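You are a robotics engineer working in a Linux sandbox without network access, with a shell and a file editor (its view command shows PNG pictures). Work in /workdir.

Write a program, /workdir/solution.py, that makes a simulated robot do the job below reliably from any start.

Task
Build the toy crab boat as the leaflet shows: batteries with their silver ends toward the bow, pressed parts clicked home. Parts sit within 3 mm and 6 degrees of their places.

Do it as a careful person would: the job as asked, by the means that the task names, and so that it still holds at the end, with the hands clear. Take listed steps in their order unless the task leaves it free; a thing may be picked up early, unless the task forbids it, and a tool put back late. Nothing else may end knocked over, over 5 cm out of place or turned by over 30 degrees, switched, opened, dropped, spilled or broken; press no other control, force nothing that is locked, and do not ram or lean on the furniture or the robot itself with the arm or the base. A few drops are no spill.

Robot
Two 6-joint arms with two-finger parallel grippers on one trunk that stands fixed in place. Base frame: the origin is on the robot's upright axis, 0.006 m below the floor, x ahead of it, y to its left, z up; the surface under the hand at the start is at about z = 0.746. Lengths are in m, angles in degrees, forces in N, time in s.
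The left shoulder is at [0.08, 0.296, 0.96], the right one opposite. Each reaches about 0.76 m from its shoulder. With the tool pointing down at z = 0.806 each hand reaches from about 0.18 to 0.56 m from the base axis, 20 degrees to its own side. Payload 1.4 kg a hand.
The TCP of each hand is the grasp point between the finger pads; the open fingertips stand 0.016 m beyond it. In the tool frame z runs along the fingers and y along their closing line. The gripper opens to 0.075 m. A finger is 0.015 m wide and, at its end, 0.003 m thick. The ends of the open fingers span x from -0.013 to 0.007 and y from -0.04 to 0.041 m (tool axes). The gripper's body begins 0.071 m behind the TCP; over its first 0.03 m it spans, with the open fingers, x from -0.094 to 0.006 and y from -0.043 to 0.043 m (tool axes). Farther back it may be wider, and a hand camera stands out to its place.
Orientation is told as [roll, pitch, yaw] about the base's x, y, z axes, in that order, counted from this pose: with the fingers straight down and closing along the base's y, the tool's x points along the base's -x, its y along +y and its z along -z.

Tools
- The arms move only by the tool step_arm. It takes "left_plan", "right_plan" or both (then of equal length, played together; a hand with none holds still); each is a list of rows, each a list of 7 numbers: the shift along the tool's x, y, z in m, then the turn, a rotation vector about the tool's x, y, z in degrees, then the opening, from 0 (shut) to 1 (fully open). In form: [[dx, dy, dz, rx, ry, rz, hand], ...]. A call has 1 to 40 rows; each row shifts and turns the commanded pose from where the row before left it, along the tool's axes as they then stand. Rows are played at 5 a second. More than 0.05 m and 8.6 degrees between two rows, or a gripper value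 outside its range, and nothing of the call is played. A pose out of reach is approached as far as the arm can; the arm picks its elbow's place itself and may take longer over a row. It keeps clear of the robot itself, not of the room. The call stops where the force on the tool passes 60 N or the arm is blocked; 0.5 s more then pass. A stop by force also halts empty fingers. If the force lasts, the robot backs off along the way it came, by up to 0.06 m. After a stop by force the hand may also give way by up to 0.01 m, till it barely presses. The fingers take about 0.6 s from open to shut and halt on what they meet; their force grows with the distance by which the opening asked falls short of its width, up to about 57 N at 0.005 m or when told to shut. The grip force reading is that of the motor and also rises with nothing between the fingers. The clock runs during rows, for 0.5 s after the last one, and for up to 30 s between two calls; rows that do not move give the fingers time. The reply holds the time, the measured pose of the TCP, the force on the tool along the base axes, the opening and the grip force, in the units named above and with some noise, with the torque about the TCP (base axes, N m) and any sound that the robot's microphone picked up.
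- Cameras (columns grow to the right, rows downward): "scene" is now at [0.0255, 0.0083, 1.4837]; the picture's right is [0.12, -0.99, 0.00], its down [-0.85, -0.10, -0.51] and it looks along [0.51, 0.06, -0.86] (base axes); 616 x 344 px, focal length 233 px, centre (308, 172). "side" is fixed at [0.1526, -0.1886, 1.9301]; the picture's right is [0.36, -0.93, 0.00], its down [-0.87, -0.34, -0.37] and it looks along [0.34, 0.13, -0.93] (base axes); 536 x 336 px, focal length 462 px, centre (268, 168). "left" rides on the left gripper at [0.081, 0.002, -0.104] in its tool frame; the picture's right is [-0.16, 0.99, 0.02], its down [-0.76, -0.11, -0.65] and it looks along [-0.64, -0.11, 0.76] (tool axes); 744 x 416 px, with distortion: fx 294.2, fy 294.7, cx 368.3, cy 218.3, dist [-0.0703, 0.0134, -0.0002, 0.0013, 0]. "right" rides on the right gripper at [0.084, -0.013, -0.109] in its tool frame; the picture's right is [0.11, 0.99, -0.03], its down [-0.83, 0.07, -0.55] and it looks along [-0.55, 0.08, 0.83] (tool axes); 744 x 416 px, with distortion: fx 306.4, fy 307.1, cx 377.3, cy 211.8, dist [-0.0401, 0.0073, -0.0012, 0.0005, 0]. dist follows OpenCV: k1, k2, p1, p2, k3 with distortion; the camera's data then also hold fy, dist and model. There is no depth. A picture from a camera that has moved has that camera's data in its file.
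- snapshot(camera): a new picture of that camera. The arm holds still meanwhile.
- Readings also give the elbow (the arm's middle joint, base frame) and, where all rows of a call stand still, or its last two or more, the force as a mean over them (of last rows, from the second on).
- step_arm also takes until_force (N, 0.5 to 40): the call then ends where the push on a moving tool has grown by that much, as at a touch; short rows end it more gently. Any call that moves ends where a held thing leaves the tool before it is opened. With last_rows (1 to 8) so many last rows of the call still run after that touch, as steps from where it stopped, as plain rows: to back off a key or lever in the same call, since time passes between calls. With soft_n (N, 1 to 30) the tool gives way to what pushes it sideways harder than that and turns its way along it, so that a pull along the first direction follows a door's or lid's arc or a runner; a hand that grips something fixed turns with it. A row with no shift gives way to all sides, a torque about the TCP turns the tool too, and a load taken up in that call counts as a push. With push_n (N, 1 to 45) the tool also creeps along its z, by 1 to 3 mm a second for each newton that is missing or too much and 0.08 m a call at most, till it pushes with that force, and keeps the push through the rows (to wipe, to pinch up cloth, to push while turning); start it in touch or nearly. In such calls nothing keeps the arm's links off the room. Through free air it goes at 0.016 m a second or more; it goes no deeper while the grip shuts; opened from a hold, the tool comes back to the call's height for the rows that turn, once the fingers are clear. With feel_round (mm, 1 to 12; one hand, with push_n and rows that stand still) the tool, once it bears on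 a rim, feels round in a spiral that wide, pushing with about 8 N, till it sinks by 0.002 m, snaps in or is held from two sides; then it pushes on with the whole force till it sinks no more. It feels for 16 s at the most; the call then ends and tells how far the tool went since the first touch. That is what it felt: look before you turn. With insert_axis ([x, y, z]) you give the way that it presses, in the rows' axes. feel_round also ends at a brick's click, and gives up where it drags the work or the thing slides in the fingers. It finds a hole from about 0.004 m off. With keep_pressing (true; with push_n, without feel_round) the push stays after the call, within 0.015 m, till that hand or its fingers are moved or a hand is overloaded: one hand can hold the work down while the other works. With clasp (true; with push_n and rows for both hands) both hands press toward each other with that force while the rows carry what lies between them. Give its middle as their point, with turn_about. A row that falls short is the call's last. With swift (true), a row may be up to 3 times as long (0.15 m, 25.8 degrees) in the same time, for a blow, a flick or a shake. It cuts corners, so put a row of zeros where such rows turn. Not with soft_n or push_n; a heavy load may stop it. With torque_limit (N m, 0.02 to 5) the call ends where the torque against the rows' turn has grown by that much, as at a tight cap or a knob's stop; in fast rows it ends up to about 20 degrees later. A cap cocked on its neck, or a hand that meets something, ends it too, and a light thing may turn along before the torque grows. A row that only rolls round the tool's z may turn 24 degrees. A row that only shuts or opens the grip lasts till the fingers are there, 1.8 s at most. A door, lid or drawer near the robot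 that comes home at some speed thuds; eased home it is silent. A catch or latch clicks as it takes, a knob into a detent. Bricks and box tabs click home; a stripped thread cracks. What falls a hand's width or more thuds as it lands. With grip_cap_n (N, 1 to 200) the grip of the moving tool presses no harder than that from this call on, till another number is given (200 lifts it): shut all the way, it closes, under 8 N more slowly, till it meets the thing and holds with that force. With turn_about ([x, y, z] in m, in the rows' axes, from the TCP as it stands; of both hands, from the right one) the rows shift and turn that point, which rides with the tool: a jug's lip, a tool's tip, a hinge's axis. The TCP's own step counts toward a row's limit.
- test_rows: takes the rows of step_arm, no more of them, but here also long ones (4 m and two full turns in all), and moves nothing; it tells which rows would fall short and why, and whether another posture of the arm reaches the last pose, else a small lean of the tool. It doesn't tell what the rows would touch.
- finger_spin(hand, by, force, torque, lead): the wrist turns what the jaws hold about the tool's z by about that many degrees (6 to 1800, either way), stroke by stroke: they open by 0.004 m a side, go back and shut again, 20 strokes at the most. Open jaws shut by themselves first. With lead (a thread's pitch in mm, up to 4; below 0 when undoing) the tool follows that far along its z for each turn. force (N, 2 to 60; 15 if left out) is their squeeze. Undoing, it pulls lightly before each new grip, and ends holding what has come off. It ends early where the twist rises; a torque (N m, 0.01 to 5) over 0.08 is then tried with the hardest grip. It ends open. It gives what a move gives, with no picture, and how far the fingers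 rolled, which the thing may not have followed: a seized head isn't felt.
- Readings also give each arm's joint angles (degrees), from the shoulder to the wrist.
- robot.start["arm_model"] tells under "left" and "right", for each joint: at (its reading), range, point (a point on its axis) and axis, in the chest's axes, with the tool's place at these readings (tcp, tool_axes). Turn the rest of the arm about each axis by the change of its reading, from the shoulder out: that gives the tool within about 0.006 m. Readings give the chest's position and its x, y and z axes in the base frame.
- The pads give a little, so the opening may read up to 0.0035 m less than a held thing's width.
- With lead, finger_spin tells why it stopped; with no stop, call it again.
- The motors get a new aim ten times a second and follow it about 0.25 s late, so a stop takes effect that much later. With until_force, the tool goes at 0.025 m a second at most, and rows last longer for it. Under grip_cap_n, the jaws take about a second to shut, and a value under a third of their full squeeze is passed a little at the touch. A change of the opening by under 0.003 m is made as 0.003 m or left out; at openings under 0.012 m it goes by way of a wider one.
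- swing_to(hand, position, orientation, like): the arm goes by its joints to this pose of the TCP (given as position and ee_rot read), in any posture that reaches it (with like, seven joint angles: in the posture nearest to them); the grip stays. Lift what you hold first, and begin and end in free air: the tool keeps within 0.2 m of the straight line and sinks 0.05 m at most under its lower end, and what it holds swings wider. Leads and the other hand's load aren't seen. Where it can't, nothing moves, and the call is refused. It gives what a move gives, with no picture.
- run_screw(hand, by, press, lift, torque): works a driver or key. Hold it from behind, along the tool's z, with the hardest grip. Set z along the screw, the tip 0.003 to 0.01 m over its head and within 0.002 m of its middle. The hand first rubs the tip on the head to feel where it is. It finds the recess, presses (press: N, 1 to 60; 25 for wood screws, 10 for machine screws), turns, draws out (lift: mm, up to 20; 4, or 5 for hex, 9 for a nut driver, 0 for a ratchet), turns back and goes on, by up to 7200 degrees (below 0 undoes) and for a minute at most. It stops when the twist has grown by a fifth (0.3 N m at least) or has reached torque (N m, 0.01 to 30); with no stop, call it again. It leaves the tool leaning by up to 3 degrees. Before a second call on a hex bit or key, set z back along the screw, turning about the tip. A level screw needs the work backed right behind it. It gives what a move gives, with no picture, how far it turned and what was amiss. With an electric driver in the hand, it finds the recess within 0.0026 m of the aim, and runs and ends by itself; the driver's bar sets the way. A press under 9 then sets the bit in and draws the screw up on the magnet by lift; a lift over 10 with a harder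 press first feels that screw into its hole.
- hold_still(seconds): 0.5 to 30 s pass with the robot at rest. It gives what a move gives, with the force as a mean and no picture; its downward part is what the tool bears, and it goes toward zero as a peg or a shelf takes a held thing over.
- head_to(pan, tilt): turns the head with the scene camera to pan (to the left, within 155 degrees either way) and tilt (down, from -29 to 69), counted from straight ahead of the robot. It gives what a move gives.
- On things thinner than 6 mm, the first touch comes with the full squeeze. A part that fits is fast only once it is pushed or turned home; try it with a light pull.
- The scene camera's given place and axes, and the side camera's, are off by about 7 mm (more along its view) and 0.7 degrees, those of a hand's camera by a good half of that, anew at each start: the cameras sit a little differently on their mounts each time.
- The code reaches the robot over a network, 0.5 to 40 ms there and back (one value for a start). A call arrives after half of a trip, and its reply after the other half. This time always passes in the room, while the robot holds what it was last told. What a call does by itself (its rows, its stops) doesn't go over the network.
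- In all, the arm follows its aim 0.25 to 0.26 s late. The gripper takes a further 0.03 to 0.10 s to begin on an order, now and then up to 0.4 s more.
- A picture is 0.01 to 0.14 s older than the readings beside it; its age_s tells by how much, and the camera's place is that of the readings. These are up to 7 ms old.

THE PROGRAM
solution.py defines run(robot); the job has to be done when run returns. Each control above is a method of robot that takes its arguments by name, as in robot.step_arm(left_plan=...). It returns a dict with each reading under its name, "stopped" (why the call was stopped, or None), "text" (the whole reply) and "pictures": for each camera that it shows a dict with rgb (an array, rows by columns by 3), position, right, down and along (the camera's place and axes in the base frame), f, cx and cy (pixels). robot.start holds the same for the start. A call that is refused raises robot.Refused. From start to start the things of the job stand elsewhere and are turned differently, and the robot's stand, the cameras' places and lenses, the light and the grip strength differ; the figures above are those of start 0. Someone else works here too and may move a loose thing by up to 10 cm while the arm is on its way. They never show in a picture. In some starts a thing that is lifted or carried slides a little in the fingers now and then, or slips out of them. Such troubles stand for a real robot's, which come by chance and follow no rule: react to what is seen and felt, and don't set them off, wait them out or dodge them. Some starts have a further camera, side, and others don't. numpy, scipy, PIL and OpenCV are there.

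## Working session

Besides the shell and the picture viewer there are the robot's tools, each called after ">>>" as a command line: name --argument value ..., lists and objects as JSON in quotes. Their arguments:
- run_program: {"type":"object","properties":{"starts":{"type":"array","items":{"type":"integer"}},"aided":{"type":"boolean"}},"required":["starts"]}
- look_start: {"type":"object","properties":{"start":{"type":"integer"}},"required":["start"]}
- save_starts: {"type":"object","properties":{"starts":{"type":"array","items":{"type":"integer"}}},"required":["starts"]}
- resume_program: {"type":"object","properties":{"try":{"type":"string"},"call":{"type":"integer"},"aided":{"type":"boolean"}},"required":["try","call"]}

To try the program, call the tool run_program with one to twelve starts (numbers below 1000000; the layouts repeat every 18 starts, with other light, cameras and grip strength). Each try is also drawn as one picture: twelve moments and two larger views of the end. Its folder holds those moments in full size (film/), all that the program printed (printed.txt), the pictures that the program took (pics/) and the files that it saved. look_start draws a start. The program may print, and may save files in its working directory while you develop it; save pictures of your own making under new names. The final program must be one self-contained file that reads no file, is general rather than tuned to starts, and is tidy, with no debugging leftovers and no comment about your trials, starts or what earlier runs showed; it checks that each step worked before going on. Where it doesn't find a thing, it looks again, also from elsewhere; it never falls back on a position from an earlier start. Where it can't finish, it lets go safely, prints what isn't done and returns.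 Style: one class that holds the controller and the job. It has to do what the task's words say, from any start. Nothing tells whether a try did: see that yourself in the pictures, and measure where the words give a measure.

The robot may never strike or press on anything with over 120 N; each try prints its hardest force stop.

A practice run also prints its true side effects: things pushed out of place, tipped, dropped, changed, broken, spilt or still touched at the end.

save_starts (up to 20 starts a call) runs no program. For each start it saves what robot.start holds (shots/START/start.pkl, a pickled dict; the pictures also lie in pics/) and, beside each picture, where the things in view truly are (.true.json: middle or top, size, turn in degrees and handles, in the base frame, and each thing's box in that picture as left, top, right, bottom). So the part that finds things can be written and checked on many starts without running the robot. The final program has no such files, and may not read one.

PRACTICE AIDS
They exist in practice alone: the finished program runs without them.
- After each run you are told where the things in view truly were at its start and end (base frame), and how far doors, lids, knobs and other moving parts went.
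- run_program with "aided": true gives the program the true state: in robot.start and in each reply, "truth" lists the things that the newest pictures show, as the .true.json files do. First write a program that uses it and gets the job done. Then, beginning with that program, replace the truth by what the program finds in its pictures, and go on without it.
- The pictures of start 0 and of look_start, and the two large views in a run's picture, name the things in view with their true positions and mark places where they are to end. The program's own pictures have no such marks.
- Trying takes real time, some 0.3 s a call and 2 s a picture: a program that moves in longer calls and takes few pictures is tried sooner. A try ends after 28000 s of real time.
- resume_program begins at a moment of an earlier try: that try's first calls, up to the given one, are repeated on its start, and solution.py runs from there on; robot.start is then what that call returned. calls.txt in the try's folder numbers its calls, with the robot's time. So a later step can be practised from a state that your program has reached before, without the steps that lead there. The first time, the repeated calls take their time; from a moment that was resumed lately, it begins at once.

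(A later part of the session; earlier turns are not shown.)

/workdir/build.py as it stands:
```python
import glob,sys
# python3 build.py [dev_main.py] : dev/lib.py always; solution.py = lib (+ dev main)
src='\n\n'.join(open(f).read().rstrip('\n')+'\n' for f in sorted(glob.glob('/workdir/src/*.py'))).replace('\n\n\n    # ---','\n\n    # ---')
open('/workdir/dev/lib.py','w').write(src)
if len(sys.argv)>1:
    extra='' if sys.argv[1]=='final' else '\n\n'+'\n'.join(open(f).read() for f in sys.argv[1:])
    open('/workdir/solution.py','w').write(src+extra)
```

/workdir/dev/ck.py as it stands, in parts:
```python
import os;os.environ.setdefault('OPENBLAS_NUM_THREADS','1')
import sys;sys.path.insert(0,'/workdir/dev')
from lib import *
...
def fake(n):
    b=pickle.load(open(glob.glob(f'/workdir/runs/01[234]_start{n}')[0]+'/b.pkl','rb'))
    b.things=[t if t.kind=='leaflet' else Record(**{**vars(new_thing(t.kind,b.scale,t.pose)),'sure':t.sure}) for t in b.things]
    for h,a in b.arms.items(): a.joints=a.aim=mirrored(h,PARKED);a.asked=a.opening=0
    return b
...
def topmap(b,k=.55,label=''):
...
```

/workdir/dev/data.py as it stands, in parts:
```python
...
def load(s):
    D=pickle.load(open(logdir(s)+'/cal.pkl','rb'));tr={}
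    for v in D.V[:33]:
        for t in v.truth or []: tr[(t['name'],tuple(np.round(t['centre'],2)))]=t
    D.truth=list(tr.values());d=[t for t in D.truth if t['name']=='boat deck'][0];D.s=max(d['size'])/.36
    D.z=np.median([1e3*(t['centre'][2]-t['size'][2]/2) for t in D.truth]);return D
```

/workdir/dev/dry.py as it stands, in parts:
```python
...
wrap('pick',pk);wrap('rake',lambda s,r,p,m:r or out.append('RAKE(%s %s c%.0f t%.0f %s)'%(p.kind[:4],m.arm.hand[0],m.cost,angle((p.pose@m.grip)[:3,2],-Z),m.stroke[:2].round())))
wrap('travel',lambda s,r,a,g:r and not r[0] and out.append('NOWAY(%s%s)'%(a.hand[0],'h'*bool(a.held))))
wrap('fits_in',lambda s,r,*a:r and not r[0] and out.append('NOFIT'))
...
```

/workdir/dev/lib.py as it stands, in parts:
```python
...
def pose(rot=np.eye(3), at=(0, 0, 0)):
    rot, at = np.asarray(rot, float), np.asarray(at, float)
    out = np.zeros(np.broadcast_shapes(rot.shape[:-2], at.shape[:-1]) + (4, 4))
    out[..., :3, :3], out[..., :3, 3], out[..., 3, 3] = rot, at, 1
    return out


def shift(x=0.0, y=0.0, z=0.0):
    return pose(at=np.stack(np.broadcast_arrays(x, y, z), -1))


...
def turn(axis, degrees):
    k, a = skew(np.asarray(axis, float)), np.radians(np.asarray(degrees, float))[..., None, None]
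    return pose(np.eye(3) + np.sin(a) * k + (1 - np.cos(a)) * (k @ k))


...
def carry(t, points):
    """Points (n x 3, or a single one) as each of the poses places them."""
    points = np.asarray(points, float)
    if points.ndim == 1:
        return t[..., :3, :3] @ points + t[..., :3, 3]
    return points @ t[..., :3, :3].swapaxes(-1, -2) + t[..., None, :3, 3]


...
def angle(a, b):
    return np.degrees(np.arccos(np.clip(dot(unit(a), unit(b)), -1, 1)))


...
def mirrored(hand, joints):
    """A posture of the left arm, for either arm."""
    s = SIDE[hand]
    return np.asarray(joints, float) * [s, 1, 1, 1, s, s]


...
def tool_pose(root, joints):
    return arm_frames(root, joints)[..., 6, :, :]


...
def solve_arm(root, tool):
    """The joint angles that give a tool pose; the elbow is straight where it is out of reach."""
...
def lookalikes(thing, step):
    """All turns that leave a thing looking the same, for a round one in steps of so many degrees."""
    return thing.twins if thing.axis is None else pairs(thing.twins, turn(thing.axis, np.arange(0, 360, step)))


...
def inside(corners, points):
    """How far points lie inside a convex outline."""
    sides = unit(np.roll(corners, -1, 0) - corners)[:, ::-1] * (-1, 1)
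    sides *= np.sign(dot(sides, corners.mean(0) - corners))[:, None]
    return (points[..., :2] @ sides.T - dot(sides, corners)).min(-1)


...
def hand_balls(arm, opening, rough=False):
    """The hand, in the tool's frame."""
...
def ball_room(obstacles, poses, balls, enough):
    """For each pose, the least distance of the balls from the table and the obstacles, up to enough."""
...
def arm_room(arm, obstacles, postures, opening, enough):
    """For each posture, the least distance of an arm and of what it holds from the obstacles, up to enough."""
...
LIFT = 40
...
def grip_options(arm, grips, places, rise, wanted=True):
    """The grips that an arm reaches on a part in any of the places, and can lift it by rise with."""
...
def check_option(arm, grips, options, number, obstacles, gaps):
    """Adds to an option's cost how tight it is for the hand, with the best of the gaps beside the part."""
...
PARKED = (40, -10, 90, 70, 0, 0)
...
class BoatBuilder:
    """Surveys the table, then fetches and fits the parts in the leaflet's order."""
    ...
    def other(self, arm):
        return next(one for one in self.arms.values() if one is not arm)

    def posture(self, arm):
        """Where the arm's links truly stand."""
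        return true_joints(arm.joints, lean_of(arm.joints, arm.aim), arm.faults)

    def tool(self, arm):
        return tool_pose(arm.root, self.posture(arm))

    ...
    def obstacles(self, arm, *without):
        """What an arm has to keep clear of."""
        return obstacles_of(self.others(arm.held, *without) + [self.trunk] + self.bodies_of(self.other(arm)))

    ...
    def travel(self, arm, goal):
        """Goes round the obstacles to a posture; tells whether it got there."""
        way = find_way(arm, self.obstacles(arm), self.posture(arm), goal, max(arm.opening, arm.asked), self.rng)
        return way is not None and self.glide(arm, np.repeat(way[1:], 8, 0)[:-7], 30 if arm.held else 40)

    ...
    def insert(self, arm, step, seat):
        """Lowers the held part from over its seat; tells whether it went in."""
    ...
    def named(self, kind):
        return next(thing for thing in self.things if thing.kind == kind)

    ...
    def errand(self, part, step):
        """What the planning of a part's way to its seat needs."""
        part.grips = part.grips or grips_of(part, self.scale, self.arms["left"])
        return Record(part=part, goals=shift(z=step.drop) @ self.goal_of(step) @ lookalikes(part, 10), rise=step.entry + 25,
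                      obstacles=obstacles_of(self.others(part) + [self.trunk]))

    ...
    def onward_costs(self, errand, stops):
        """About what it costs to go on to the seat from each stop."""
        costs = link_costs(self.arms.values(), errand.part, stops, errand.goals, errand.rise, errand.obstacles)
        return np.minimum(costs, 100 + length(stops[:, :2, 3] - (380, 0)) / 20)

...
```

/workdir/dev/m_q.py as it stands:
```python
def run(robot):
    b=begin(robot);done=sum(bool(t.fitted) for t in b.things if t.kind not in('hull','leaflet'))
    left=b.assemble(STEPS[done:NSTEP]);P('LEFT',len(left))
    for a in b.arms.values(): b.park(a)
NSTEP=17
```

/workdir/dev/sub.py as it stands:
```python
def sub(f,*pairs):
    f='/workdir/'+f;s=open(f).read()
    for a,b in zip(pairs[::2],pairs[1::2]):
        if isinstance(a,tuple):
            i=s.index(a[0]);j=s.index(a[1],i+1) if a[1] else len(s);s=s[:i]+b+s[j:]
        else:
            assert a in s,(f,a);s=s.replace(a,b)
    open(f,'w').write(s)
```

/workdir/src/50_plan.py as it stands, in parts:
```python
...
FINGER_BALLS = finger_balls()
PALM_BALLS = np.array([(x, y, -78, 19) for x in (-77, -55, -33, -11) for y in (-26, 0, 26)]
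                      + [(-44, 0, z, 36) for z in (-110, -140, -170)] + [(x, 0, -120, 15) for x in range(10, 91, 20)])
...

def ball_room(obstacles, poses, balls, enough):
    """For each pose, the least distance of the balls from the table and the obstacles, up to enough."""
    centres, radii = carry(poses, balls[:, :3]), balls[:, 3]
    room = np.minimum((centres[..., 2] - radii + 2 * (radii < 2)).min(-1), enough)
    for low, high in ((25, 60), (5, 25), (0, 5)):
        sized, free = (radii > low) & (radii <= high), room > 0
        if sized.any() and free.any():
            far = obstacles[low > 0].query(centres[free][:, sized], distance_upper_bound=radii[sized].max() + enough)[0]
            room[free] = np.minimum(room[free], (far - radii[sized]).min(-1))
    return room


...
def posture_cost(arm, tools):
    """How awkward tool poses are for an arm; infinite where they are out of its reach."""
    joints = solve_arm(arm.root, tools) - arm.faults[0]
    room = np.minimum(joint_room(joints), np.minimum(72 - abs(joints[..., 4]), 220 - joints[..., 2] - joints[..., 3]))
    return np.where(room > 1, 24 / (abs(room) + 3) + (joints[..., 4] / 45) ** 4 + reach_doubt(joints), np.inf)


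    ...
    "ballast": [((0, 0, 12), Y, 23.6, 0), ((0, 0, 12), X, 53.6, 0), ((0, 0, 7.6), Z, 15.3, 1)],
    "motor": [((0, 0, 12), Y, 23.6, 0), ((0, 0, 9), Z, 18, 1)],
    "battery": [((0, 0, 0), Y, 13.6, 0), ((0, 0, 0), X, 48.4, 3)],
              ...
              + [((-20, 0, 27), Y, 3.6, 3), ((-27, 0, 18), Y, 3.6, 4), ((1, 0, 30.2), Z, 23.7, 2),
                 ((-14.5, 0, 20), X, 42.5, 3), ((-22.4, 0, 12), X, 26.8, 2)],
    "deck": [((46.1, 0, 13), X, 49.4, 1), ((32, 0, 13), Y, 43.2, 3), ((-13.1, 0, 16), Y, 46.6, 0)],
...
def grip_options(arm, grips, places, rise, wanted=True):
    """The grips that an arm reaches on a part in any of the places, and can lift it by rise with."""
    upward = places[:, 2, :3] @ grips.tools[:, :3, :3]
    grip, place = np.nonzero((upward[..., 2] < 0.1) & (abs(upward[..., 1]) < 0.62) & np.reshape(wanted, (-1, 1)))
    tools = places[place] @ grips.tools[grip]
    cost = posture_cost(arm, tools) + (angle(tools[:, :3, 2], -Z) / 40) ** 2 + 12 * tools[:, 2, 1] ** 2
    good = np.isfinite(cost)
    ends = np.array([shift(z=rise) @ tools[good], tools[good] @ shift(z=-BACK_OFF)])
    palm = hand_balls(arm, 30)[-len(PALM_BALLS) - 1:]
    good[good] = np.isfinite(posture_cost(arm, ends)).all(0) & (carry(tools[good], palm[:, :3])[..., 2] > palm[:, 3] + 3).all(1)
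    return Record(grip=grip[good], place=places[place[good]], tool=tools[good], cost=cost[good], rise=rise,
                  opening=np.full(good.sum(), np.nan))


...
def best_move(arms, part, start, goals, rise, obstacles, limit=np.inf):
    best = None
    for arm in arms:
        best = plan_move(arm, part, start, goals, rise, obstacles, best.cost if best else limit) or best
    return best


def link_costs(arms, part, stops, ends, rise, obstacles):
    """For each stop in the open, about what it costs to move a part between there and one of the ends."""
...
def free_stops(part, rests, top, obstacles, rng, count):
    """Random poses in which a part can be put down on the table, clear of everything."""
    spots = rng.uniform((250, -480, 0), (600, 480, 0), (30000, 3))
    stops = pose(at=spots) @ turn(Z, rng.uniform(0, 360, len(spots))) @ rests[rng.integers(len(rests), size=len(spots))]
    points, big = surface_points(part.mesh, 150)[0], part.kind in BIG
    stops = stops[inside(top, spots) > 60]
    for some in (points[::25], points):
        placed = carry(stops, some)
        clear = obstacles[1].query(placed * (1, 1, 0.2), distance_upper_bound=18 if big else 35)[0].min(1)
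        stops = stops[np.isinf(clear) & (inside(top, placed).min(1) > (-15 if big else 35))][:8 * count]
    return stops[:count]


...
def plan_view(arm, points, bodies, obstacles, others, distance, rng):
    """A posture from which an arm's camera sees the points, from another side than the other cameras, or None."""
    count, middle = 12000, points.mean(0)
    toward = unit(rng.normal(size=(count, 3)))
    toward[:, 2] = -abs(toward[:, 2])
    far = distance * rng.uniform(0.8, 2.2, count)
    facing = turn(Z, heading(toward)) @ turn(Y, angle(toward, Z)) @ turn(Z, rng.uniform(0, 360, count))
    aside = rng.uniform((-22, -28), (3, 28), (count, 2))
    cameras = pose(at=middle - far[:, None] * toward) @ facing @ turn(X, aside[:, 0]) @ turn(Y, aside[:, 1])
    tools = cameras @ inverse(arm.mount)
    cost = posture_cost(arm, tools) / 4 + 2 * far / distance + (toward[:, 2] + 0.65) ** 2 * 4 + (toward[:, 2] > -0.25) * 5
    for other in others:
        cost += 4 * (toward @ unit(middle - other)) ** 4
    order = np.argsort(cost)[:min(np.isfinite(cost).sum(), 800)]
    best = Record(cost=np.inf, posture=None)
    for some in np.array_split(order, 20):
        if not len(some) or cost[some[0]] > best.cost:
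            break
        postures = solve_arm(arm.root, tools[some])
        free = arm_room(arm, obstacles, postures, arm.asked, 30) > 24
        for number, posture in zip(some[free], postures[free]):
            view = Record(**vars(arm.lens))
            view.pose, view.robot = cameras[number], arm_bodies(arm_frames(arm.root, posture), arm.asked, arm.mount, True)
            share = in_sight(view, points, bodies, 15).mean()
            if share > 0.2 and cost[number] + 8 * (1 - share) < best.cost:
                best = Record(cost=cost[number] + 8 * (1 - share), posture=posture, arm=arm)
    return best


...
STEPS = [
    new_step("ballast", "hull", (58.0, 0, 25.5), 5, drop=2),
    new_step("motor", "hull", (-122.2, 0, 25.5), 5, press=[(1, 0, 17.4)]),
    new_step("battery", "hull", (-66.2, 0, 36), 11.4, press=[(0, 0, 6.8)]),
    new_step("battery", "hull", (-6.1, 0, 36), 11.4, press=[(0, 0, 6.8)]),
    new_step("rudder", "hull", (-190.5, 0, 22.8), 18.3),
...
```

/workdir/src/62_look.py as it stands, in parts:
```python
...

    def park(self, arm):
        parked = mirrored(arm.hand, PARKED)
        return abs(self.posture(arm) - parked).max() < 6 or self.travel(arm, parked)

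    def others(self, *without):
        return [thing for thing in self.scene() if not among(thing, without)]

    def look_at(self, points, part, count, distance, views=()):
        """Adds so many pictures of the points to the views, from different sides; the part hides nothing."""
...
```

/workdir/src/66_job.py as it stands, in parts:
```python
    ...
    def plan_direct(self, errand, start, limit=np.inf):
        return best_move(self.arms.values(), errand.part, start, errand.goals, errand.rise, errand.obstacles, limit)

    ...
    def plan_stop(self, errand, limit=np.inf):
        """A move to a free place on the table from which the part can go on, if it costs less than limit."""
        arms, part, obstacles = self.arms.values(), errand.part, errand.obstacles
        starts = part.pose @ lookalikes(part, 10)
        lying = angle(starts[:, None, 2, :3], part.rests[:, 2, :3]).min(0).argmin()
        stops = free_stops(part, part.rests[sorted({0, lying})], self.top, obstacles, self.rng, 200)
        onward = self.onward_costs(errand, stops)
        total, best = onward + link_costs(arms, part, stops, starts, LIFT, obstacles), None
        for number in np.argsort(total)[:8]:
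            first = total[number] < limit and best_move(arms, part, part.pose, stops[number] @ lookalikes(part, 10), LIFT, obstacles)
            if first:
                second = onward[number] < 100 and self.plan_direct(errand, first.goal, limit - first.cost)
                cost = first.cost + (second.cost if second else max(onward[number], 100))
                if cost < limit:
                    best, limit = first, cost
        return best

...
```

```bash
cd /workdir && cat > /tmp/e.py <<'EOF'
import sys;sys.path.insert(0,'/workdir/dev')
from sub import sub
sub('src/50_plan.py',
'((-14.5, 0, 20), X, 42.5, 3), ((-22.4, 0, 12), X, 26.8, 2)],','*[((-14.5, side, 19), turn(Z, -8 * side)[:3, 0], 42.4, 3) for side in (1, -1)]],')
EOF
python3 /tmp/e.py; python3 build.py; cat > /tmp/p.py <<'EOF'
import sys;sys.path.insert(0,'/workdir/dev')
from ck import *
I=[]
for n,k,si in((17,'motor',1),(7,'ballast',0)):
    b=fake(n);p=b.named(k);e=b.errand(p,STEPS[si]);im=topmap(b,.5,n)
    st=free_stops(p,p.rests[:1],b.top,e.obstacles,b.rng,200);c=b.onward_costs(e,st)
    for s,x in zip(st,c): cv2.circle(im,(int((700-s[1,3])*.5),int((1000-s[0,3])*.5)),2,(0,0,255) if x>99 else (0,160,0),-1)
    I.append(im[:400,80:])
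cv2.imwrite('/workdir/dev/v.png',np.hstack(I))
EOF
python3 /tmp/p.py; tail -n +5 /tmp/d1.txt; tail -n +7 /tmp/d2.txt
```

```text
(no output)
```

View /workdir/dev/v.png

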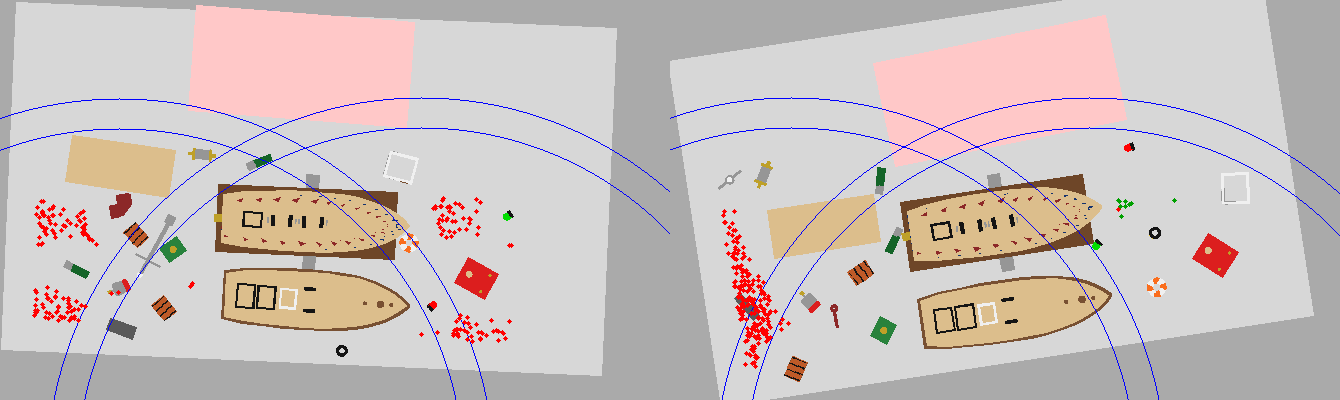

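```bash
cd /workdir && cat > /tmp/e.py <<'EOF'
import sys;sys.path.insert(0,'/workdir/dev')
from sub import sub
sub('src/50_plan.py',
'((0, 0, 9), Z, 18, 1)]','((1.1, 0, 15.3), X, 29.7, 2), ((0, 0, 9), Z, 18, 1)]',
'spots = rng.uniform((250, -480, 0), (600, 480, 0), (30000, 3))','spots = np.c_[rng.triangular((200, -520), (380, 0), (650, 520), (30000, 2)), np.zeros(30000)]',
'inside(top, spots) > 60]','inside(top, spots) > 45]','18 if big else 35)','18 if big else 22)','-15 if big else 35','-15 if big else 25')
EOF
python3 /tmp/e.py; python3 build.py; tail -n +5 /tmp/d1.txt; tail -n +7 /tmp/d2.txt; pkill -f dry.py; cd dev; (nohup python3 dry.py 17 9 3 1 4 8 > /tmp/d1.txt 2>&1 & nohup python3 dry.py 7 16 5 10 15 12 > /tmp/d2.txt 2>&1 & sleep 570; cat /tmp/d1.txt /tmp/d2.txt)
```

```text
17 |moto:l9 l11 l11 l10 l12 l11 l12 l12 r12 l12 l12 l13 l13 r13 l13 r13 FAILED |batt:RAKE(batt l c6 t50 [-21.  56.]) l13S r16 |batt:l23 |rudd:l6S r6S l5S l14 l16 l17 l17 l6S l17 r6S l5S l17 l18 l19 l19 r6S FAILED |G:drum.l27 whee.r15 ring.r6S |cree:l8 r15 |mast:l15 r21 |gree:r23 NOWATCH t259
9 |ball:l12 r11 |moto:mast.l20 RAKE(moto l c-6 t66 [-69.  12.]) l5S l14 |batt:l22 r14 |rudd:l6S l25 l11 |G:|drum:l13S r11 |red :r14 l19 |gree:r20 t172
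3 |ball:l10 l14 r12 |batt:l21 |batt:l20 |G:drum.l28 mast.r18 |whee:r17 r12 |red :r15 r18 |gree:r7S r18 t138
7 |ball:l24 r12 |moto:l10 l18 |batt:l17 r15 |batt:r22 r13 |G:red .r6S |mast:l14 r10 |whee:r10 NOWAY(l) NOWAY(rh) NOWAY(rh) NOWAY(rh) NOWAY(rh) FAILED |red :r22 |gree:r4S r18 t182
16 |ball:l11 r12 |moto:l10 l15 |batt:l12 r14 |G:ring.r18 |red :r17 l20 |gree:r26 NOWATCH t257
```

```bash
cd /workdir && cat > /tmp/p.py <<'EOF'
import sys;sys.path.insert(0,'/workdir/dev')
from ck import *
b=fake(17);p=b.named('motor');e=b.errand(p,STEPS[1]);print(e.goals[0][:3,3],np.unique(p.grips.widths.round(1),return_counts=True))
def rep(a,p,places,rise,obs,gaps):
    o=grip_options(a,p.grips,places,rise);w=p.grips.widths[o.grip].round()
    for x in np.unique(w):
        k=np.flatnonzero(w==x);r=ball_room(obs,o.tool[k],hand_balls(a,x),12)
        for i in k: check_option(a,p.grips,o,i,obs,gaps)
        j=k[r.argmax()];print(a.hand,x,len(k),'room %.1f'%r.max(),'ok',np.isfinite(o.cost[k]).sum(),'tilt %.0f min %.0f'%(angle(o.tool[j,:3,2],-Z),angle(o.tool[k,:3,2],-Z).min()),solve_arm(a.root,o.tool[j]),np.unique(angle(o.tool[k,:3,2],-Z)[np.isfinite(o.cost[k])].round(-1)))
for a in b.arms.values(): rep(a,p,e.goals,e.rise,e.obstacles,(3.5,2))
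p=b.named('rudder');e=b.errand(p,STEPS[4]);print(np.unique(p.grips.widths.round(1),return_counts=True))
rep(b.arms['left'],p,p.pose[None],LIFT,e.obstacles,(8,5,3))
for h in (0,90,180,270): rep(b.arms['left'],p,(shift(520,420)@turn(Z,h)@p.rests[2])[None],LIFT,e.obstacles,(8,5,3))
EOF
python3 /tmp/p.py | grep -v " 14.0 \| 4.0 "
```

```text
[562.   35.8  26.8] (array([18.7, 24.5]), array([576, 576]))
left 24.0 87 room 1.1 ok 0 tilt 40 min 25 [-19.7  75.7  34.2  57.6 -38.4 -68. ] []
right 24.0 30 room 1.1 ok 0 tilt 45 min 45 [25.7 76.2 34.9 44.6 39.1 52.5] []
(array([ 3.7, 13.9, 24.6, 44. ]), array([ 713, 2005,  220, 1152]))
left 25.0 45 room 5.0 ok 29 tilt 2 min 2 [ 6.7 73.7 42.1 65.7 -1.9 93.4] [ 0. 10. 20. 30. 40.]
left 44.0 52 room 2.9 ok 6 tilt 15 min 15 [-0.2 71.3 46.2 49.3  2.6 10. ] [10. 20. 30. 40.]
left 25.0 22 room 4.9 ok 13 tilt 3 min 3 [14.8 77.1 34.5 66.9  0.1 -6.9] [ 0. 10. 20. 30.]
left 44.0 248 room 3.9 ok 36 tilt 0 min 0 [19.  62.8 63.6 55.   0.5 78.8] [ 0. 10. 20. 30. 40.]
left 25.0 57 room 5.0 ok 39 tilt 2 min 2 [22.1 61.9 65.6 54.3 -1.5 75.7] [ 0. 10. 20. 30.]
left 44.0 80 room 3.9 ok 12 tilt 0 min 0 [13.8 75.9 37.4 68.   0.2 -6. ] [ 0. 10. 20. 30. 40. 50.]
left 25.0 23 room 5.0 ok 21 tilt 2 min 2 [13.  65.  58.7 55.4  0.2 -5.2] [ 0. 10. 20. 30. 40. 50.]
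left 44.0 123 room 3.9 ok 36 tilt 0 min 0 [  9.6  60.3  68.7  52.1   0.3 -91.7] [ 0. 10. 20. 30. 40.]
left 25.0 74 room 5.0 ok 44 tilt 2 min 2 [  6.6  63.   63.6  54.8   2.4 -88.8] [ 0. 10. 20. 30. 40.]
left 44.0 75 room 3.9 ok 12 tilt 0 min 0 [13.8 73.9 41.6 65.8  0.5 -6. ] [ 0. 10. 20. 30. 40. 50.]
```

```bash
cd /workdir && cat > /tmp/e.py <<'EOF'
import sys;sys.path.insert(0,'/workdir/dev')
from sub import sub
sub('src/50_plan.py',
'((1.1, 0, 15.3), X, 29.7, 2), ','((0, 0, 14), Y, 23.6, 1.5), ((1.1, 0, 17), X, 29.7, 5), ')
sub('src/66_job.py',
('        total, best = onward','        return best'),'''        crowd = np.maximum(110 - obstacles[1].query(stops[:, :3, 3] + 90 * Z)[0], 0) / 20
        total, best, tried = onward + link_costs(arms, part, stops, starts, LIFT, obstacles), None, 0
        for number in np.argsort(total + crowd):
            if tried >= (6 if limit < 100 else 30) or not total[number] < limit:
                break
            first, tried = best_move(arms, part, part.pose, stops[number] @ lookalikes(part, 10), LIFT, obstacles, limit), tried + 1
            if first:
                second = onward[number] < 100 and self.plan_direct(errand, first.goal, limit - first.cost)
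                cost = first.cost + (second.cost if second else max(onward[number], 100))
                if cost < limit:
                    best, limit = first, cost
''')
sub('dev/dry.py',"and out.append('NOWAY(%s%s)'%(a.hand[0],'h'*bool(a.held))))","and (out.append('NOWAY(%s%s)'%(a.hand[0],'h'*bool(a.held))),pickle.dump((s,a,g),open('/tmp/noway%s_%d.pkl'%(n,len(out)),'wb'))))")
EOF
python3 /tmp/e.py; python3 build.py; tail -n +4 /tmp/d1.txt; tail -n +3 /tmp/d2.txt; pkill -f dry.py; cd dev; (nohup python3 dry.py 17 9 1 4 8 > /tmp/d1.txt 2>&1 & nohup python3 dry.py 7 12 2 6 > /tmp/d2.txt 2>&1 & sleep 570; cat /tmp/d1.txt /tmp/d2.txt; ls /tmp/noway*)
```

```text
5 |ball:RAKE(ball l c7 t55 [ 9. 49.]) l18S r13 |moto:l22 |batt:l8S r13 |batt:l20 r15 |G:gree.r4S drum.l23 whee.r13 |cree:l20 |red :r13 r18 t174
17 |moto:l22 |batt:RAKE(batt l c6 t60 [-21.  56.]) l15S r16 |batt:l12 r14 |rudd:l17 l16 l17 l16 l17 l15 l6S l16 r17 l17 l19 l18 l18 l18 l19 l20 FAILED |G:drum.l27 whee.r15 |cree:l8 r15 |mast:l15 r21 |whee:r7 r11 |gree:r23 NOWATCH t180
9 |ball:l12 r11 |moto:mast.l20 RAKE(moto l c-6 t66 [-69.  12.]) l5S l14 |batt:l22 r13 |rudd:l15 l24 l11 |G:|drum:l12S r11 |red :r14 l19 |gree:r20 t150
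1 |ball:r11 NOWAY(l) NOWATCH |batt:l8S r13 |G:|ring:l20 r13 |roof:l9 r11 |red :l25 t201
7 |ball:l24 r12 |moto:l20 |batt:l17 r14 |batt:r22 r13 |G:red .r5S |mast:l14 r10 NOWAY(l) NOWATCH |whee:r10 r11 |gree:r4S r19 t105
12 |ball:l10 r11 |moto:r11 r13 |batt:r23 r13 |batt:l26 r13 |G:|cree:l10 r10 |cree:l11 r10 |red :r27 t180
2 |batt:l12 l14 |G:drum.l14 |cree:r8 l10 |whee:r13 l12 |roof:l9 l12 |red :r16 l19 |gree:r21 l19 t121
6 |moto:r12 l13 |batt:l20 l15 |G:red .r21 whee.r19 |cree:r8 l10 |roof:r11 r12 |red :r22 |gree:l28 t99
/tmp/noway1_3.pkl
/tmp/noway7_17.pkl
```

```bash
cd /workdir && cat > /tmp/p.py <<'EOF'
import sys;sys.path.insert(0,'/workdir/dev')
from ck import *
BoatBuilder.posture=lambda s,a:np.array(a.joints,float)
for f in glob.glob('/tmp/noway*'):
    b,a,g=pickle.load(open(f,'rb'));print(a.joints,g,b.other(a).joints,arm_room(a,b.obstacles(a),np.array([a.joints,g]),0,60),tool_pose(a.root,g)[:3,3],b.tool(b.other(a))[:3,3])
b=fake(17);p=b.named('rudder');e=b.errand(p,STEPS[4]);a=b.arms['left']
for h in (0,90,180,270):
    s=shift(520,420)@turn(Z,h)@p.rests[2];o=grip_options(a,p.grips,s[None],LIFT,p.grips.widths>40)
    for i in range(len(o.grip)): check_option(a,p.grips,o,i,e.obstacles,(8,5,3))
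    print(h,np.unique(angle(p.grips.tools[o.grip[np.isfinite(o.cost)],:3,2],-Z).round()))
st=free_stops(p,p.rests[:1],b.top,e.obstacles,b.rng,100)
print(np.sort(b.onward_costs(e,st)+link_costs(b.arms.values(),p,st,p.pose[None],LIFT,e.obstacles))[:10])
EOF
python3 /tmp/p.py; tail -n +4 /tmp/d1.txt
```

```text
[ 40. -10.  90.  70.   0.   0.] [-66.4  78.9  52.2 -48.8  65.5  96.1] [ 18.   61.   41.8  76.3 -19.5  96.1] [60.  33.5] [ 453.2 -275.2  184.4] [ 574.1 -232.2  143. ]
[ 40. -10.  90.  70.   0.   0.] [-68.7  72.6  62.8 -15.3  57.6 -92.2] [24.4 60.5 54.6 66.1  0.5 68.2] [60.  34.8] [ 428.2 -197.   108.7] [ 507.8 -138.3   69.6]
0 [ 55.  60.  65.  70.  75.  80.  85.  90.  95. 100. 105. 110. 115. 120. 125.]
90 [45. 50. 55. 60. 65. 70. 75. 80. 85. 90.]
180 [ 55.  60.  65.  70.  75.  80.  85.  90.  95. 100. 105. 110. 115. 120. 125.]
270 [ 90.  95. 100. 105. 110. 115. 120. 125. 130. 135.]
[inf inf inf inf inf inf inf inf inf inf]
```

```bash
cd /workdir && cat > /tmp/e.py <<'EOF'
import sys;sys.path.insert(0,'/workdir/dev')
from sub import sub
sub('src/66_job.py',
'''        onward = self.onward_costs(errand, stops)
''','''        toward, onward = link_costs(arms, part, stops, starts, LIFT, obstacles), self.onward_costs(errand, stops)
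        if onward.min() < 100 < min((toward + onward).min(), limit):
            onward = np.minimum(onward + 100, 100 + link_costs(arms, part, stops, stops[onward < 100], LIFT, obstacles))
''','onward + link_costs(arms, part, stops, starts, LIFT, obstacles), None, 0','toward + onward, None, 0')
sub('src/50_plan.py',
'''        free = arm_room(arm, obstacles, postures, arm.asked, 30) > 24
''','''        free = np.all([arm_room(arm, obstacles, postures - (0, raised, 0, 0, 0, 0), arm.asked, 30) > 24
                       for raised in (0, 10, 22)], 0)
''')
sub('src/62_look.py',('    def park(','    def others'),'''    def park(self, arm):
        """Takes an arm out of the way; the other one goes first if it has to."""
        for one in (arm, self.other(arm), arm):
            parked = mirrored(one.hand, PARKED)
            if not one.held and (abs(self.posture(one) - parked).max() < 6 or self.travel(one, parked)) and one is arm:
                return

''')
open('/workdir/dev/m_q.py','a').write('''
PR={'ballast':(0,0,15.3),'rudder':(-5,0,42),'creel':(0,0,26.7),'drum':(0,0,8.7),'hatch':(0,0,18.9),'ring':(12.5,0,10.2),'mast':(0,0,133),'wheelhouse':(-26.4,0,41.8),'roof':(0,0,10.2),'red light':(0,0,16.5),'green light':(0,0,16.5),'stack':(0,8.4,35)}
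for st in STEPS:
    if st.kind in PR and st.kind not in('mast','ring','creel','ballast'): st.press=np.array([PR[st.kind]]);st.test=True
def tamp1(s,p,st,f=BoatBuilder.tamp):
    if not(hasattr(st,'test') and (hasattr(p,'once') or st.kind in('rudder','green light'))): f(s,p,st)
    p.once=1
BoatBuilder.tamp=tamp1
''')
EOF
python3 /tmp/e.py; python3 build.py dev/m_base.py dev/m_q.py; tail -n +4 /tmp/d1.txt; pkill -f dry.py; cd dev; (python3 dry.py 17 1 & python3 dry.py 7 16; wait)
```

```text
7 |ball:l24 r12 |moto:l20 |batt:l17 r14 |batt:r22 r13 |G:red .r6S |ring:r14 NOWATCH |mast:l14 r10 NOWATCH |whee:r10 r11 |gree:r4S r19 t114
17 |moto:l22 |batt:RAKE(batt l c6 t60 [-21.  56.]) l15S r16 |batt:l12 r14 |rudd:l17 l16 l16 l17 l17 r25 l15 |G:drum.l27 whee.r15 |cree:l8 r15 |mast:l15 r21 |gree:r23 NOWATCH t157
16 |ball:l11 r13 |moto:l10 l13 NOWATCH |batt:l12 r14 |G:ring.r18 |red :r17 l19 |gree:r26 t199
1 |ball:r11 NOWATCH |batt:l7S r13 |G:|ring:l20 r13 |roof:l9 r11 |red :l25 t217
```

```bash
cd /workdir && cat > /tmp/e.py <<'EOF'
import sys;sys.path.insert(0,'/workdir/dev')
from sub import sub
sub('src/50_plan.py',
('    palm = hand_balls(arm, 30)','    return Record(grip=grip[good]'),'''    balls = np.vstack([hand_balls(arm, 30)[-len(PALM_BALLS) - 1:] + (0, 0, 0, 2), FINGER_BALLS])
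    good[good] = np.isfinite(posture_cost(arm, ends)).all(0) & (table_room(tools[good], balls) > 1.2)
''',
('def ball_room','    for low, high in'),'''def table_room(poses, balls):
    """For each pose, the height of the lowest ball over the table, which the fingertips may touch."""
    return (poses[:, 2, :3] @ balls[:, :3].T + poses[:, 2, 3:] - balls[:, 3] + 2 * (balls[:, 3] < 2)).min(1)


def ball_room(obstacles, poses, balls, enough):
    """For each pose, the least distance of the balls from the table and the obstacles, up to enough."""
    centres, radii = carry(poses, balls[:, :3]), balls[:, 3]
    room = np.minimum(table_room(poses, balls), enough)
''')
EOF
python3 /tmp/e.py; python3 build.py dev/m_base.py dev/m_q.py; cd dev; (python3 dry.py 17 & python3 dry.py 9; wait)
```

```text
17 |moto:l22 |batt:RAKE(batt l c6 t60 [-21.  56.]) l15S r16 |batt:l12 r14 |rudd:l17 r18 r23 l15 |G:drum.l27 whee.r15 ring.r20 |cree:l8 r15 |mast:l21 r10 |gree:r23 NOWATCH t144
9 |ball:l12 r12 |moto:mast.l20 RAKE(moto l c-6 t66 [-69.  12.]) l5S l14 |batt:l14 NOWATCH |batt:l19 l16 NOWATCH |rudd:l15 l14 l25 l11 |G:|drum:l11S r17 |red :r14 l19 |gree:r20 t152
```

>>> run_program --starts '[14,11,17]' --aided true

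```text
start 14: the program ran to its end; ended at 1515 s after 729 calls; force stops 0; side effects: none; picture: runs/025_start14/film.png
truly, at the start (base frame, m): ballast bar middle [0.505, -0.33, 0.755], turned 43.0 degrees; toy creel middle [0.407, 0.25, 0.761], turned -125.0 degrees; toy creel middle [0.346, 0.171, 0.761], turned -41.0 degrees; fish hatch middle [0.569, -0.482, 0.758], turned 83.0 degrees; winch drum middle [0.606, 0.256, 0.759], turned -107.0 degrees; wheelhouse middle [0.769, -0.444, 0.769], turned 71.0 degrees; smoke stack middle [0.423, -0.4, 0.765], turned 73.0 degrees; boat mast middle [0.604, 0.446, 0.815], turned 121.0 degrees; life ring middle [0.644, -0.479, 0.752], turned -60.0 degrees; boat rudder middle [0.638, 0.113, 0.769], turned -82.0 degrees; battery middle [0.262, 0.088, 0.754], turned -7.0 degrees; battery middle [0.42, 0.143, 0.754], turned 30.0 degrees; boat motor middle [0.506, 0.444, 0.757], turned -114.0 degrees; boat deck middle [0.371, -0.185, 0.76], turned -86.0 degrees; cabin roof middle [0.377, 0.388, 0.759], turned 125.0 degrees; red side light middle [0.222, 0.285, 0.754], turned 62.0 degrees
truly, at the end (base frame, m): ballast bar middle [0.563, -0.155, 0.782], turned 101.0 degrees; toy creel middle [0.407, 0.25, 0.761], turned -125.0 degrees; toy creel middle [0.346, 0.171, 0.761], turned -41.0 degrees; fish hatch middle [0.569, -0.482, 0.758], turned 83.0 degrees; winch drum middle [0.606, 0.256, 0.759], turned -107.0 degrees; wheelhouse middle [0.769, -0.444, 0.769], turned 71.0 degrees; smoke stack middle [0.423, -0.4, 0.765], turned 73.0 degrees; boat mast middle [0.604, 0.446, 0.815], turned 121.0 degrees; life ring middle [0.644, -0.479, 0.752], turned -60.0 degrees; boat rudder middle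 [0.504, 0.103, 0.792], turned -41.0 degrees; battery middle [0.55, -0.092, 0.785], turned -78.0 degrees; battery middle [0.538, -0.031, 0.786], turned -79.0 degrees; boat motor middle [0.526, 0.031, 0.783], turned -79.0 degrees; boat deck middle [0.371, -0.185, 0.76], turned -86.0 degrees; cabin roof middle [0.377, 0.388, 0.759], turned 125.0 degrees; green side light middle [0.429, -0.45, 0.754], turned 46.0 degrees

start 11: the program ran to its end; ended at 1307 s after 753 calls; force stops 0; side effects: none; picture: runs/025_start11/film.png
truly, at the start (base frame, m): ballast bar middle [0.447, -0.079, 0.752], turned -120.0 degrees; toy creel middle [0.606, -0.711, 0.757], turned 161.0 degrees; toy creel middle [0.615, 0.183, 0.757], turned -12.0 degrees; fish hatch middle [0.404, 0.028, 0.754], turned -40.0 degrees; winch drum middle [0.771, 0.061, 0.755], turned 23.0 degrees; wheelhouse middle [0.456, 0.211, 0.765], turned 102.0 degrees; smoke stack middle [0.222, -0.521, 0.761], turned -68.0 degrees; boat mast middle [0.668, -0.06, 0.808], turned -75.0 degrees; life ring middle [0.257, -0.668, 0.749], turned -117.0 degrees; boat rudder middle [0.52, 0.082, 0.765], turned 83.0 degrees; battery middle [0.462, -0.019, 0.751], turned 160.0 degrees; battery middle [0.735, -0.128, 0.751], turned -103.0 degrees; boat motor middle [0.346, 0.098, 0.753], turned -168.0 degrees; boat deck middle [0.296, -0.298, 0.756], turned -108.0 degrees; cabin roof middle [0.528, -0.432, 0.756], turned 110.0 degrees; red side light middle [0.26, -0.524, 0.751], turned 85.0 degrees
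truly, at the end (base frame, m): ballast bar middle [0.433, -0.366, 0.777], turned -105.0 degrees; toy creel middle [0.606, -0.711, 0.757], turned 161.0 degrees; toy creel middle [0.615, 0.183, 0.757], turned -12.0 degrees; fish hatch middle [0.404, 0.028, 0.754], turned -40.0 degrees; winch drum middle [0.771, 0.061, 0.755], turned 23.0 degrees; wheelhouse middle [0.456, 0.211, 0.765], turned 102.0 degrees; smoke stack middle [0.222, -0.521, 0.761], turned -68.0 degrees; boat mast middle [0.669, -0.06, 0.808], turned -75.0 degrees; life ring middle [0.257, -0.668, 0.749], turned -117.0 degrees; boat rudder middle [0.369, -0.02, 0.749], turned 3.0 degrees; battery middle [0.462, -0.252, 0.78], turned -105.0 degrees; battery middle [0.448, -0.307, 0.78], turned -103.0 degrees; boat motor middle [0.477, -0.195, 0.778], turned -104.0 degrees; boat deck middle [0.296, -0.298, 0.756], turned -108.0 degrees; cabin roof middle [0.528, -0.432, 0.756], turned 110.0 degrees; green side light middle [0.352, -0.647, 0.751], turned 147.0 degrees

start 17: the program ran to its end; ended at 1502 s after 771 calls; force stops 0; side effects: none; picture: runs/025_start17/film.png
truly, at the start (base frame, m): ballast bar middle [0.344, 0.305, 0.744], turned 72.0 degrees; toy creel middle [0.386, 0.221, 0.749], turned 130.0 degrees; toy creel middle [0.532, 0.28, 0.749], turned -47.0 degrees; fish hatch middle [0.504, 0.205, 0.746], turned -144.0 degrees; winch drum middle [0.694, 0.152, 0.747], turned 177.0 degrees; wheelhouse middle [0.678, -0.246, 0.758], turned 76.0 degrees; smoke stack middle [0.309, -0.137, 0.754], turned -141.0 degrees; boat mast middle [0.51, 0.24, 0.743], turned -130.0 degrees; life ring middle [0.528, -0.266, 0.741], turned -119.0 degrees; boat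 rudder middle [0.59, 0.312, 0.741], turned 101.0 degrees; battery middle [0.46, 0.399, 0.743], turned 62.0 degrees; battery middle [0.683, 0.037, 0.743], turned 113.0 degrees; boat motor middle [0.424, 0.313, 0.745], turned -66.0 degrees; boat deck middle [0.409, -0.083, 0.748], turned -92.0 degrees; cabin roof middle [0.46, -0.402, 0.748], turned -118.0 degrees; red side light middle [0.403, -0.316, 0.743], turned 42.0 degrees
truly, at the end (base frame, m): ballast bar middle [0.562, -0.138, 0.771], turned 89.0 degrees; toy creel middle [0.386, 0.221, 0.749], turned 130.0 degrees; toy creel middle [0.532, 0.28, 0.749], turned -47.0 degrees; fish hatch middle [0.504, 0.205, 0.746], turned -144.0 degrees; winch drum middle [0.353, 0.153, 0.747], turned 119.0 degrees; wheelhouse middle [0.678, -0.246, 0.758], turned 76.0 degrees; smoke stack middle [0.309, -0.137, 0.754], turned -141.0 degrees; boat mast middle [0.51, 0.24, 0.743], turned -130.0 degrees; life ring middle [0.528, -0.266, 0.741], turned -119.0 degrees; boat rudder middle [0.59, 0.312, 0.741], turned 101.0 degrees; battery middle [0.46, 0.399, 0.743], turned 62.0 degrees; battery middle [0.665, 0.023, 0.743], turned 135.0 degrees; boat motor middle [0.566, 0.054, 0.774], turned -91.0 degrees; boat deck middle [0.409, -0.083, 0.748], turned -92.0 degrees; cabin roof middle [0.46, -0.402, 0.748], turned -118.0 degrees; green side light middle [0.586, -0.461, 0.743], turned -145.0 degrees
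```

```bash
cd /workdir; dev/sm 025 | cut -c1-1500
```

```text
## 025_start11
2 ballast: <2R c11 w22> x x x x x x PF[3] m[-0.1 -0.5 0.8 0.1 -6 0.3] <84R c14 w22> x x x x x 155:slid True 1 [5.2 7.7] x PF[3] m[3.1 -0.3 -0.3 0 -0 0.2] <170R c16 w22> 185:slid True 1 [6.5 9.2] in m[-0.1 -0.6 0 -0.2 -0.3 -0.4] 
206 motor: <206R c13 w22> in PF[18] m[-1.4 0.2 0.1 0.3 -0.2 -1] 247:tamp !snap PT[33] m[0 0 0 -0 0 0.] 
268 battery: <268R c13 w13> in !snap PT[3] m[0 0 0 0 0 -0.] 
304 battery: 304:RAKE battery right c-0 [-70 0.] [724.4 -139.2 5.9] up[-0 0 1 s14 s50 locT 325:RAKE battery right c-2 [-70 0.] [725.7 -139.1 5.7] up[0 0 1. s14 s50 locT <350R c20 w15> 370:slid False 30 [2.2 1.1] s14 locT <380R c13 w13> in !snap PT[7] m[0 0 0 0 -0 0.] 
422 rudder: <422L c7 w13> 439:slid True 30 [2.4 0.5] <444R c11 w3> 456:LOST nopick s14 locT <463R c15 w23> <480L c15 w23> 500:slid True 1 [5.6 10.7] <505R c16 w23> <530R c17 w40> <550R c17 w23> <568L c18 w23> <587L c18 w40> <604R c19 w40> <624L c19 w40> <648R c18 w23> <664R c19 w23> <684L c19 w23> <707R c20 w40> <726L c21 w40> FAILED
 752:LEFT 13 end 752 1301 1317
## 025_start14
2 ballast: <2R c12 w55> 16:slid True 30 [3.9 1.7] 22:slid True 1 [5.1 1.6] x 37:slid True 30 [1.1 1.4] x x x x x PF[3] m[-0.4 1.4 -1.4 0.2 -0.4 1] unsure s14 locT <111R c17 w55> 113:noappr nopick s14 locT <118R c5 w56> s14 locT <147R c14 w55> 159:slid True 30 [0.3 0.7] 167:slid True 30 [0.4 0.5] in m[0.5 -0.1 0.4 -0.2 0.4 0.2] 
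177 motor: <177L c16 w30> 198:slid True 30 [0.1 2.5] x 213:slid True 30 [0.2 0.8] x 252:slid True 30 [0 0.9] 264:slid True 30 [0.3 1.5] x 279:slid True 30 [0.2 1.3] 291:slid True 30 [0.1 1.3] 303:slid True 30 [0.1 1.1] x 318:slid True 30 [0.3 0.7] 342:slid True 30 [0.1 0.8] x 357:slid True 30 [0.5 2.1] 369:slid True 30 [0.2 1.5] 381:slid True 30 [0.3 1] x PF[18] m[-0.8 0.5 0.7 0.1 0.1 -0.1] 403:tamp !snap PT[40] m[0 0 0 0 0 0.] 
419 battery: <419L c16 w14> in !snap PT[7] m[0 0 0 0 -0 0.] 
467 battery: <467R c14 w14> in !snap PT[3] m[0 0 0 0 -0 -0.] 
506 rudder: <506L c20 w14> x x in PF[18] m[1.3 1.9 -1 -0.6 -0.6 4.4] unsure s14 s50 s140 s120 s120 s120 s120 s120 s120 s14 s120 s120 s120 s120 s14 s120 s120 s120 s120 s120 s120 s120 s120 s14 s120 s120 locF FAILED
 728:LEFT 13 end 728 1507 1649
## 025_start17
2 ballast: <2R c18 w24> x x x x x x PF[3] m[-1.2 2.8 3.1 -0.3 -0.3 0.3] <115R c13 w24> x x in m[0 0.4 0.1 0.2 -0.3 0.6] 
179 motor: <179L c24 w24> 208:slid True 30 [0.6 1.9] x x x x x x PF[18] m[-1 0.3 -0.4 0.1 -0.2 -0.1] unsure s14 s50 s14 locT 382:tamp 382:tamp 382:tamp <382R c5 w26> 395:slid True 30 [4.2 4.7] s14 locT <407R c22 w24> x in PF[18] m[-1.4 -0.3 1.6 -0.2 0.6 -0.5] 
497 battery: 497:RAKE battery left c6 [-21 56.] [676.7 22.2 7.1] up[0 -0 1.]  s14 s50 locT 524:RAKE battery left c9 [-24 66.] [678.3 23 7.2] up[0 0 1.] hd1 s14 s50 locT 548:RAKE battery left c6 [-24 66.] [678.1 23.3 7] up[0 -0 1.] hd 550:noappr locT 554:RAKE battery left c8 [-21 56.] [677.6 22.6 7.2] up[0 -0 1.]  s14 s50 locT 576:RAKE battery left c9 [-24 66.] [678.3 23.2 7] up[0 0 1.] hd1 s14 s50 locT 596:RAKE battery left c6 [-24 66.] [677.9 23.3 7.2] up[0 -0 1.]  s14 s50 locT 620:RAKE battery left c8 [-22 61.] [677.8 22.7 7.3] up[0 0 1.] h s14 s50 locT 640:RAKE battery left c9 [-24 66.] [678.1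 23.3 7.3] up[0 0 1.] h 642:noappr locT 646:RAKE battery left c11 [-22 61.] [677.5 23.4 7.3] up[0 0 1.]  s14 s50 locT 675:RAKE battery left c8 [-24 66.] [677.8 23.5 7.2] up[0 0 1.] h s14 s50 locT 700:RAKE battery left c6 [-21 56.] [677.5 23 6.9] up[0 0 1.] hd1 s14 s50 locT locT <738L c27 w18> locT FAILED
 770:LEFT 15 end 770 1487 1541
```

```bash
cd /workdir; dev/lg 025_start11 2 84 | cut -c1-150| head -40; echo; dev/lg 025_start17 2 60 | cut -c1-150 | head -24;  echo; dev/lg 025_start14 177 260 | awk '!/refit/ || !s[$1]++' | cut -c1-150 | head -24
```

```text
2 ===== ballast
2 pick ballast [436.8 -86.7 0.3] up[0 0 1] hd-121 right c11 w22 op[38.5 29.5] tilt 1>0 to[419.2 -372.5 26.4]
4 refit [59] [85] mv [0.3 -1.2 0.5] 0.5 c
9 picked True op 22.3 33.6
13 refit [53 70] [92 262] mv [-0.1 0.6 -1.2] 1.1 c [-0.1 -0 -0] [0 0 -0] [0.5 0.4 -0]
16 refit [43 74] [88 305] mv [0.2 2.3 -1.4] 3.1 c [0 0 0.1] [0 0 -0] [-0.2 -0 -0.1]
26 settle 10 1.6
28 inserted False [-0.1 0.8 4.1 0.1 -1.4 -0.3] entry 4.8
31 refit [47 74] [94 312] mv [-0 0.9 -1.4] 0.7 c [-0 0 -0.4] [-0 -0 0] [0.3 -0.8 0.1]
38 inserted False [0.2 0.4 3.9 -0.6 0.7 0.6] entry 4.8
41 refit [50 71] [89 276] mv [-0.1 -0.5 0.2] 0.4 c [0 -0 -0.2] [-0 -0 0] [-0.2 0.1 0]
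46 inserted False [-0.4 0 4.6 -0.9 1 0.3] entry 4.8
49 refit [41 72] [91 292] mv [0 -0.2 0.3] 0.3 c [0 -0 -0.1] [-0 -0 0] [-0.1 -0 -0]
56 inserted False [0.7 1.2 5 -0.7 1.4 0.2] entry 4.8
59 refit [44 72] [89 278] mv [-0 -0.4 0.2] 0.8 c [-0 -0.1 -0] [-0 -0 0] [0.3 0.4 0]
65 settle 6 1.3
67 inserted False [0.8 0.7 5.4 -0.3 0.8 1.2] entry 4.8
70 refit [41 72] [90 286] mv [-0 0 0.3] 0.2 c [-0 0 -0.1] [-0 0 -0] [-0 -0.3 -0]
77 inserted False [-0.2 1.1 5.5 -0.3 0.7 0.6] entry 4.8
79 pressed False [3] op 22.3
84 refit [43 72] [100 256] mv [-0.2 0.2 -0.2] 0.5 c [0.5 -0.4 0.5] [0 -0 -0] [0.2 -0.7 -0.1]
84 refit [50 71] [102 268] mv [-0.7 0.7 0.5] 6.0 c [0.2 -0.2 0.3] [0 -0 -0] [-0.3 0.2 -0.2]
84 misfit [-0.1 -0.5 0.8 0.1 -6 0.3]
84 pick ballast [419.4 -372.9 24.8] up[0.1 0 1] hd-105 right c14 w22 op[38.5 29.5] tilt 1>6 to[419.8 -373.2 26.1]

2 ===== ballast
2 pick ballast [343.7 297.4 0.6] up[0 0 1] hd-109 right c18 w24 op[40.5 31.5] tilt 45>45 to[553.6 -151 28.9]
4 refit [79] [70] mv [0.6 0 -0.5] 0.4 c
9 picked True op 24.5 34.6
14 refit [63 74] [61 235] mv [-0.8 -2.5 -0.4] 1.1 c [-0.3 -0.8 -0.8] [0.6 0.7 0.7] [-0.7 0.2 -0.2]
21 settle 7 1.0
23 refit [49 71] [68 235] mv [-0.2 0.9 1.4] 2.5 c [-0.2 -0.5 -1] [0.4 0.4 0.8] [0.3 -0.5 0.1]
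33 settle 10 5.3
35 inserted False [-1.6 2.4 9.8 -0.8 2.1 0.9] entry 5.2
38 refit [53 69] [79 240] mv [-0.8 -0 -0.6] 0.8 c [-0.1 0 -0.5] [0.4 -0.2 0.9] [0 -0.6 0]
48 settle 10 7.5
50 inserted False [-1.9 2 11.1 -0.9 0.6 -0.5] entry 5.2
53 refit [47 72] [110 226] mv [-0.6 -0.2 -1.4] 1.5 c [-0.9 -0.1 -0.7] [1.2 -0.1 0.9] [0.8 -0.1 -0]

177 refit [49 47] [143 579] mv [-0.1 0.2 0.2] 0.3 c [-0.3 -0.6 -1] [0.6 0.2 0.6] [-0.1 -0.4 -0.3]
177 misfit [0.5 -0.1 0.4 -0.2 0.4 0.2]
177 ===== ballast True
177 ===== motor
177 pick motor [492.6 441.7 0.9] up[0.1 0 1] hd-115 left c16 w30 op[46.4 37.4] tilt 21>20 to[518.3 28.5 27]
180 refit [49] [96] mv [0.3 -0.2 -0.3] 2.2 c
186 picked True op 30.0 32.7
192 refit [35 51] [177 632] mv [0.7 0.5 -0.3] 3.9 c [-0.2 0.2 -0.2] [0.1 -0.2 0.1] [0.8 1 -0.5]
198 refit [26 47] [174 565] mv [-0.3 0.6 -0] 2.5 c [-0.3 0.6 -0] [0 -0.4 0.1] [0.8 0.1 -0.1]
198 slid True 30 [0.1 2.5]
208 settle 10 2.6
210 inserted False [3 0.8 6.1 -3.6 1.8 0.1] entry 5.1
213 refit [27 47] [175 579] mv [-0.5 0.5 -0.1] 0.8 c [-0.3 0.5 -0.2] [0.1 -0.3 0] [0.1 -0.1 -0]
213 slid True 30 [0.2 0.8]
223 settle 10 2.7
225 refit [33 49] [170 593] mv [-0.4 0.2 0.3] 2.7 c [-0.2 0.4 0.3] [0.2 -0.3 -0.1] [0 0.2 -0.1]
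235 settle 10 8.8
237 refit [39 52] [169 663] mv [-0.4 0.2 0.4] 1.2 c [0.1 0.5 0.1] [-0.1 -0.4 -0.1] [-0.3 -0.3 0.1]
247 settle 10 5.4
249 inserted False [-0.3 -2.2 4 -5.5 4.1 0.5] entry 5.1
252 refit [26 45] [127 544] mv [-0.2 0.8 0.1] 0.9 c [-0.3 0.8 0.1] [-0 -0.5 0] [0.1 0.1 0]
252 slid True 30 [0 0.9]
```

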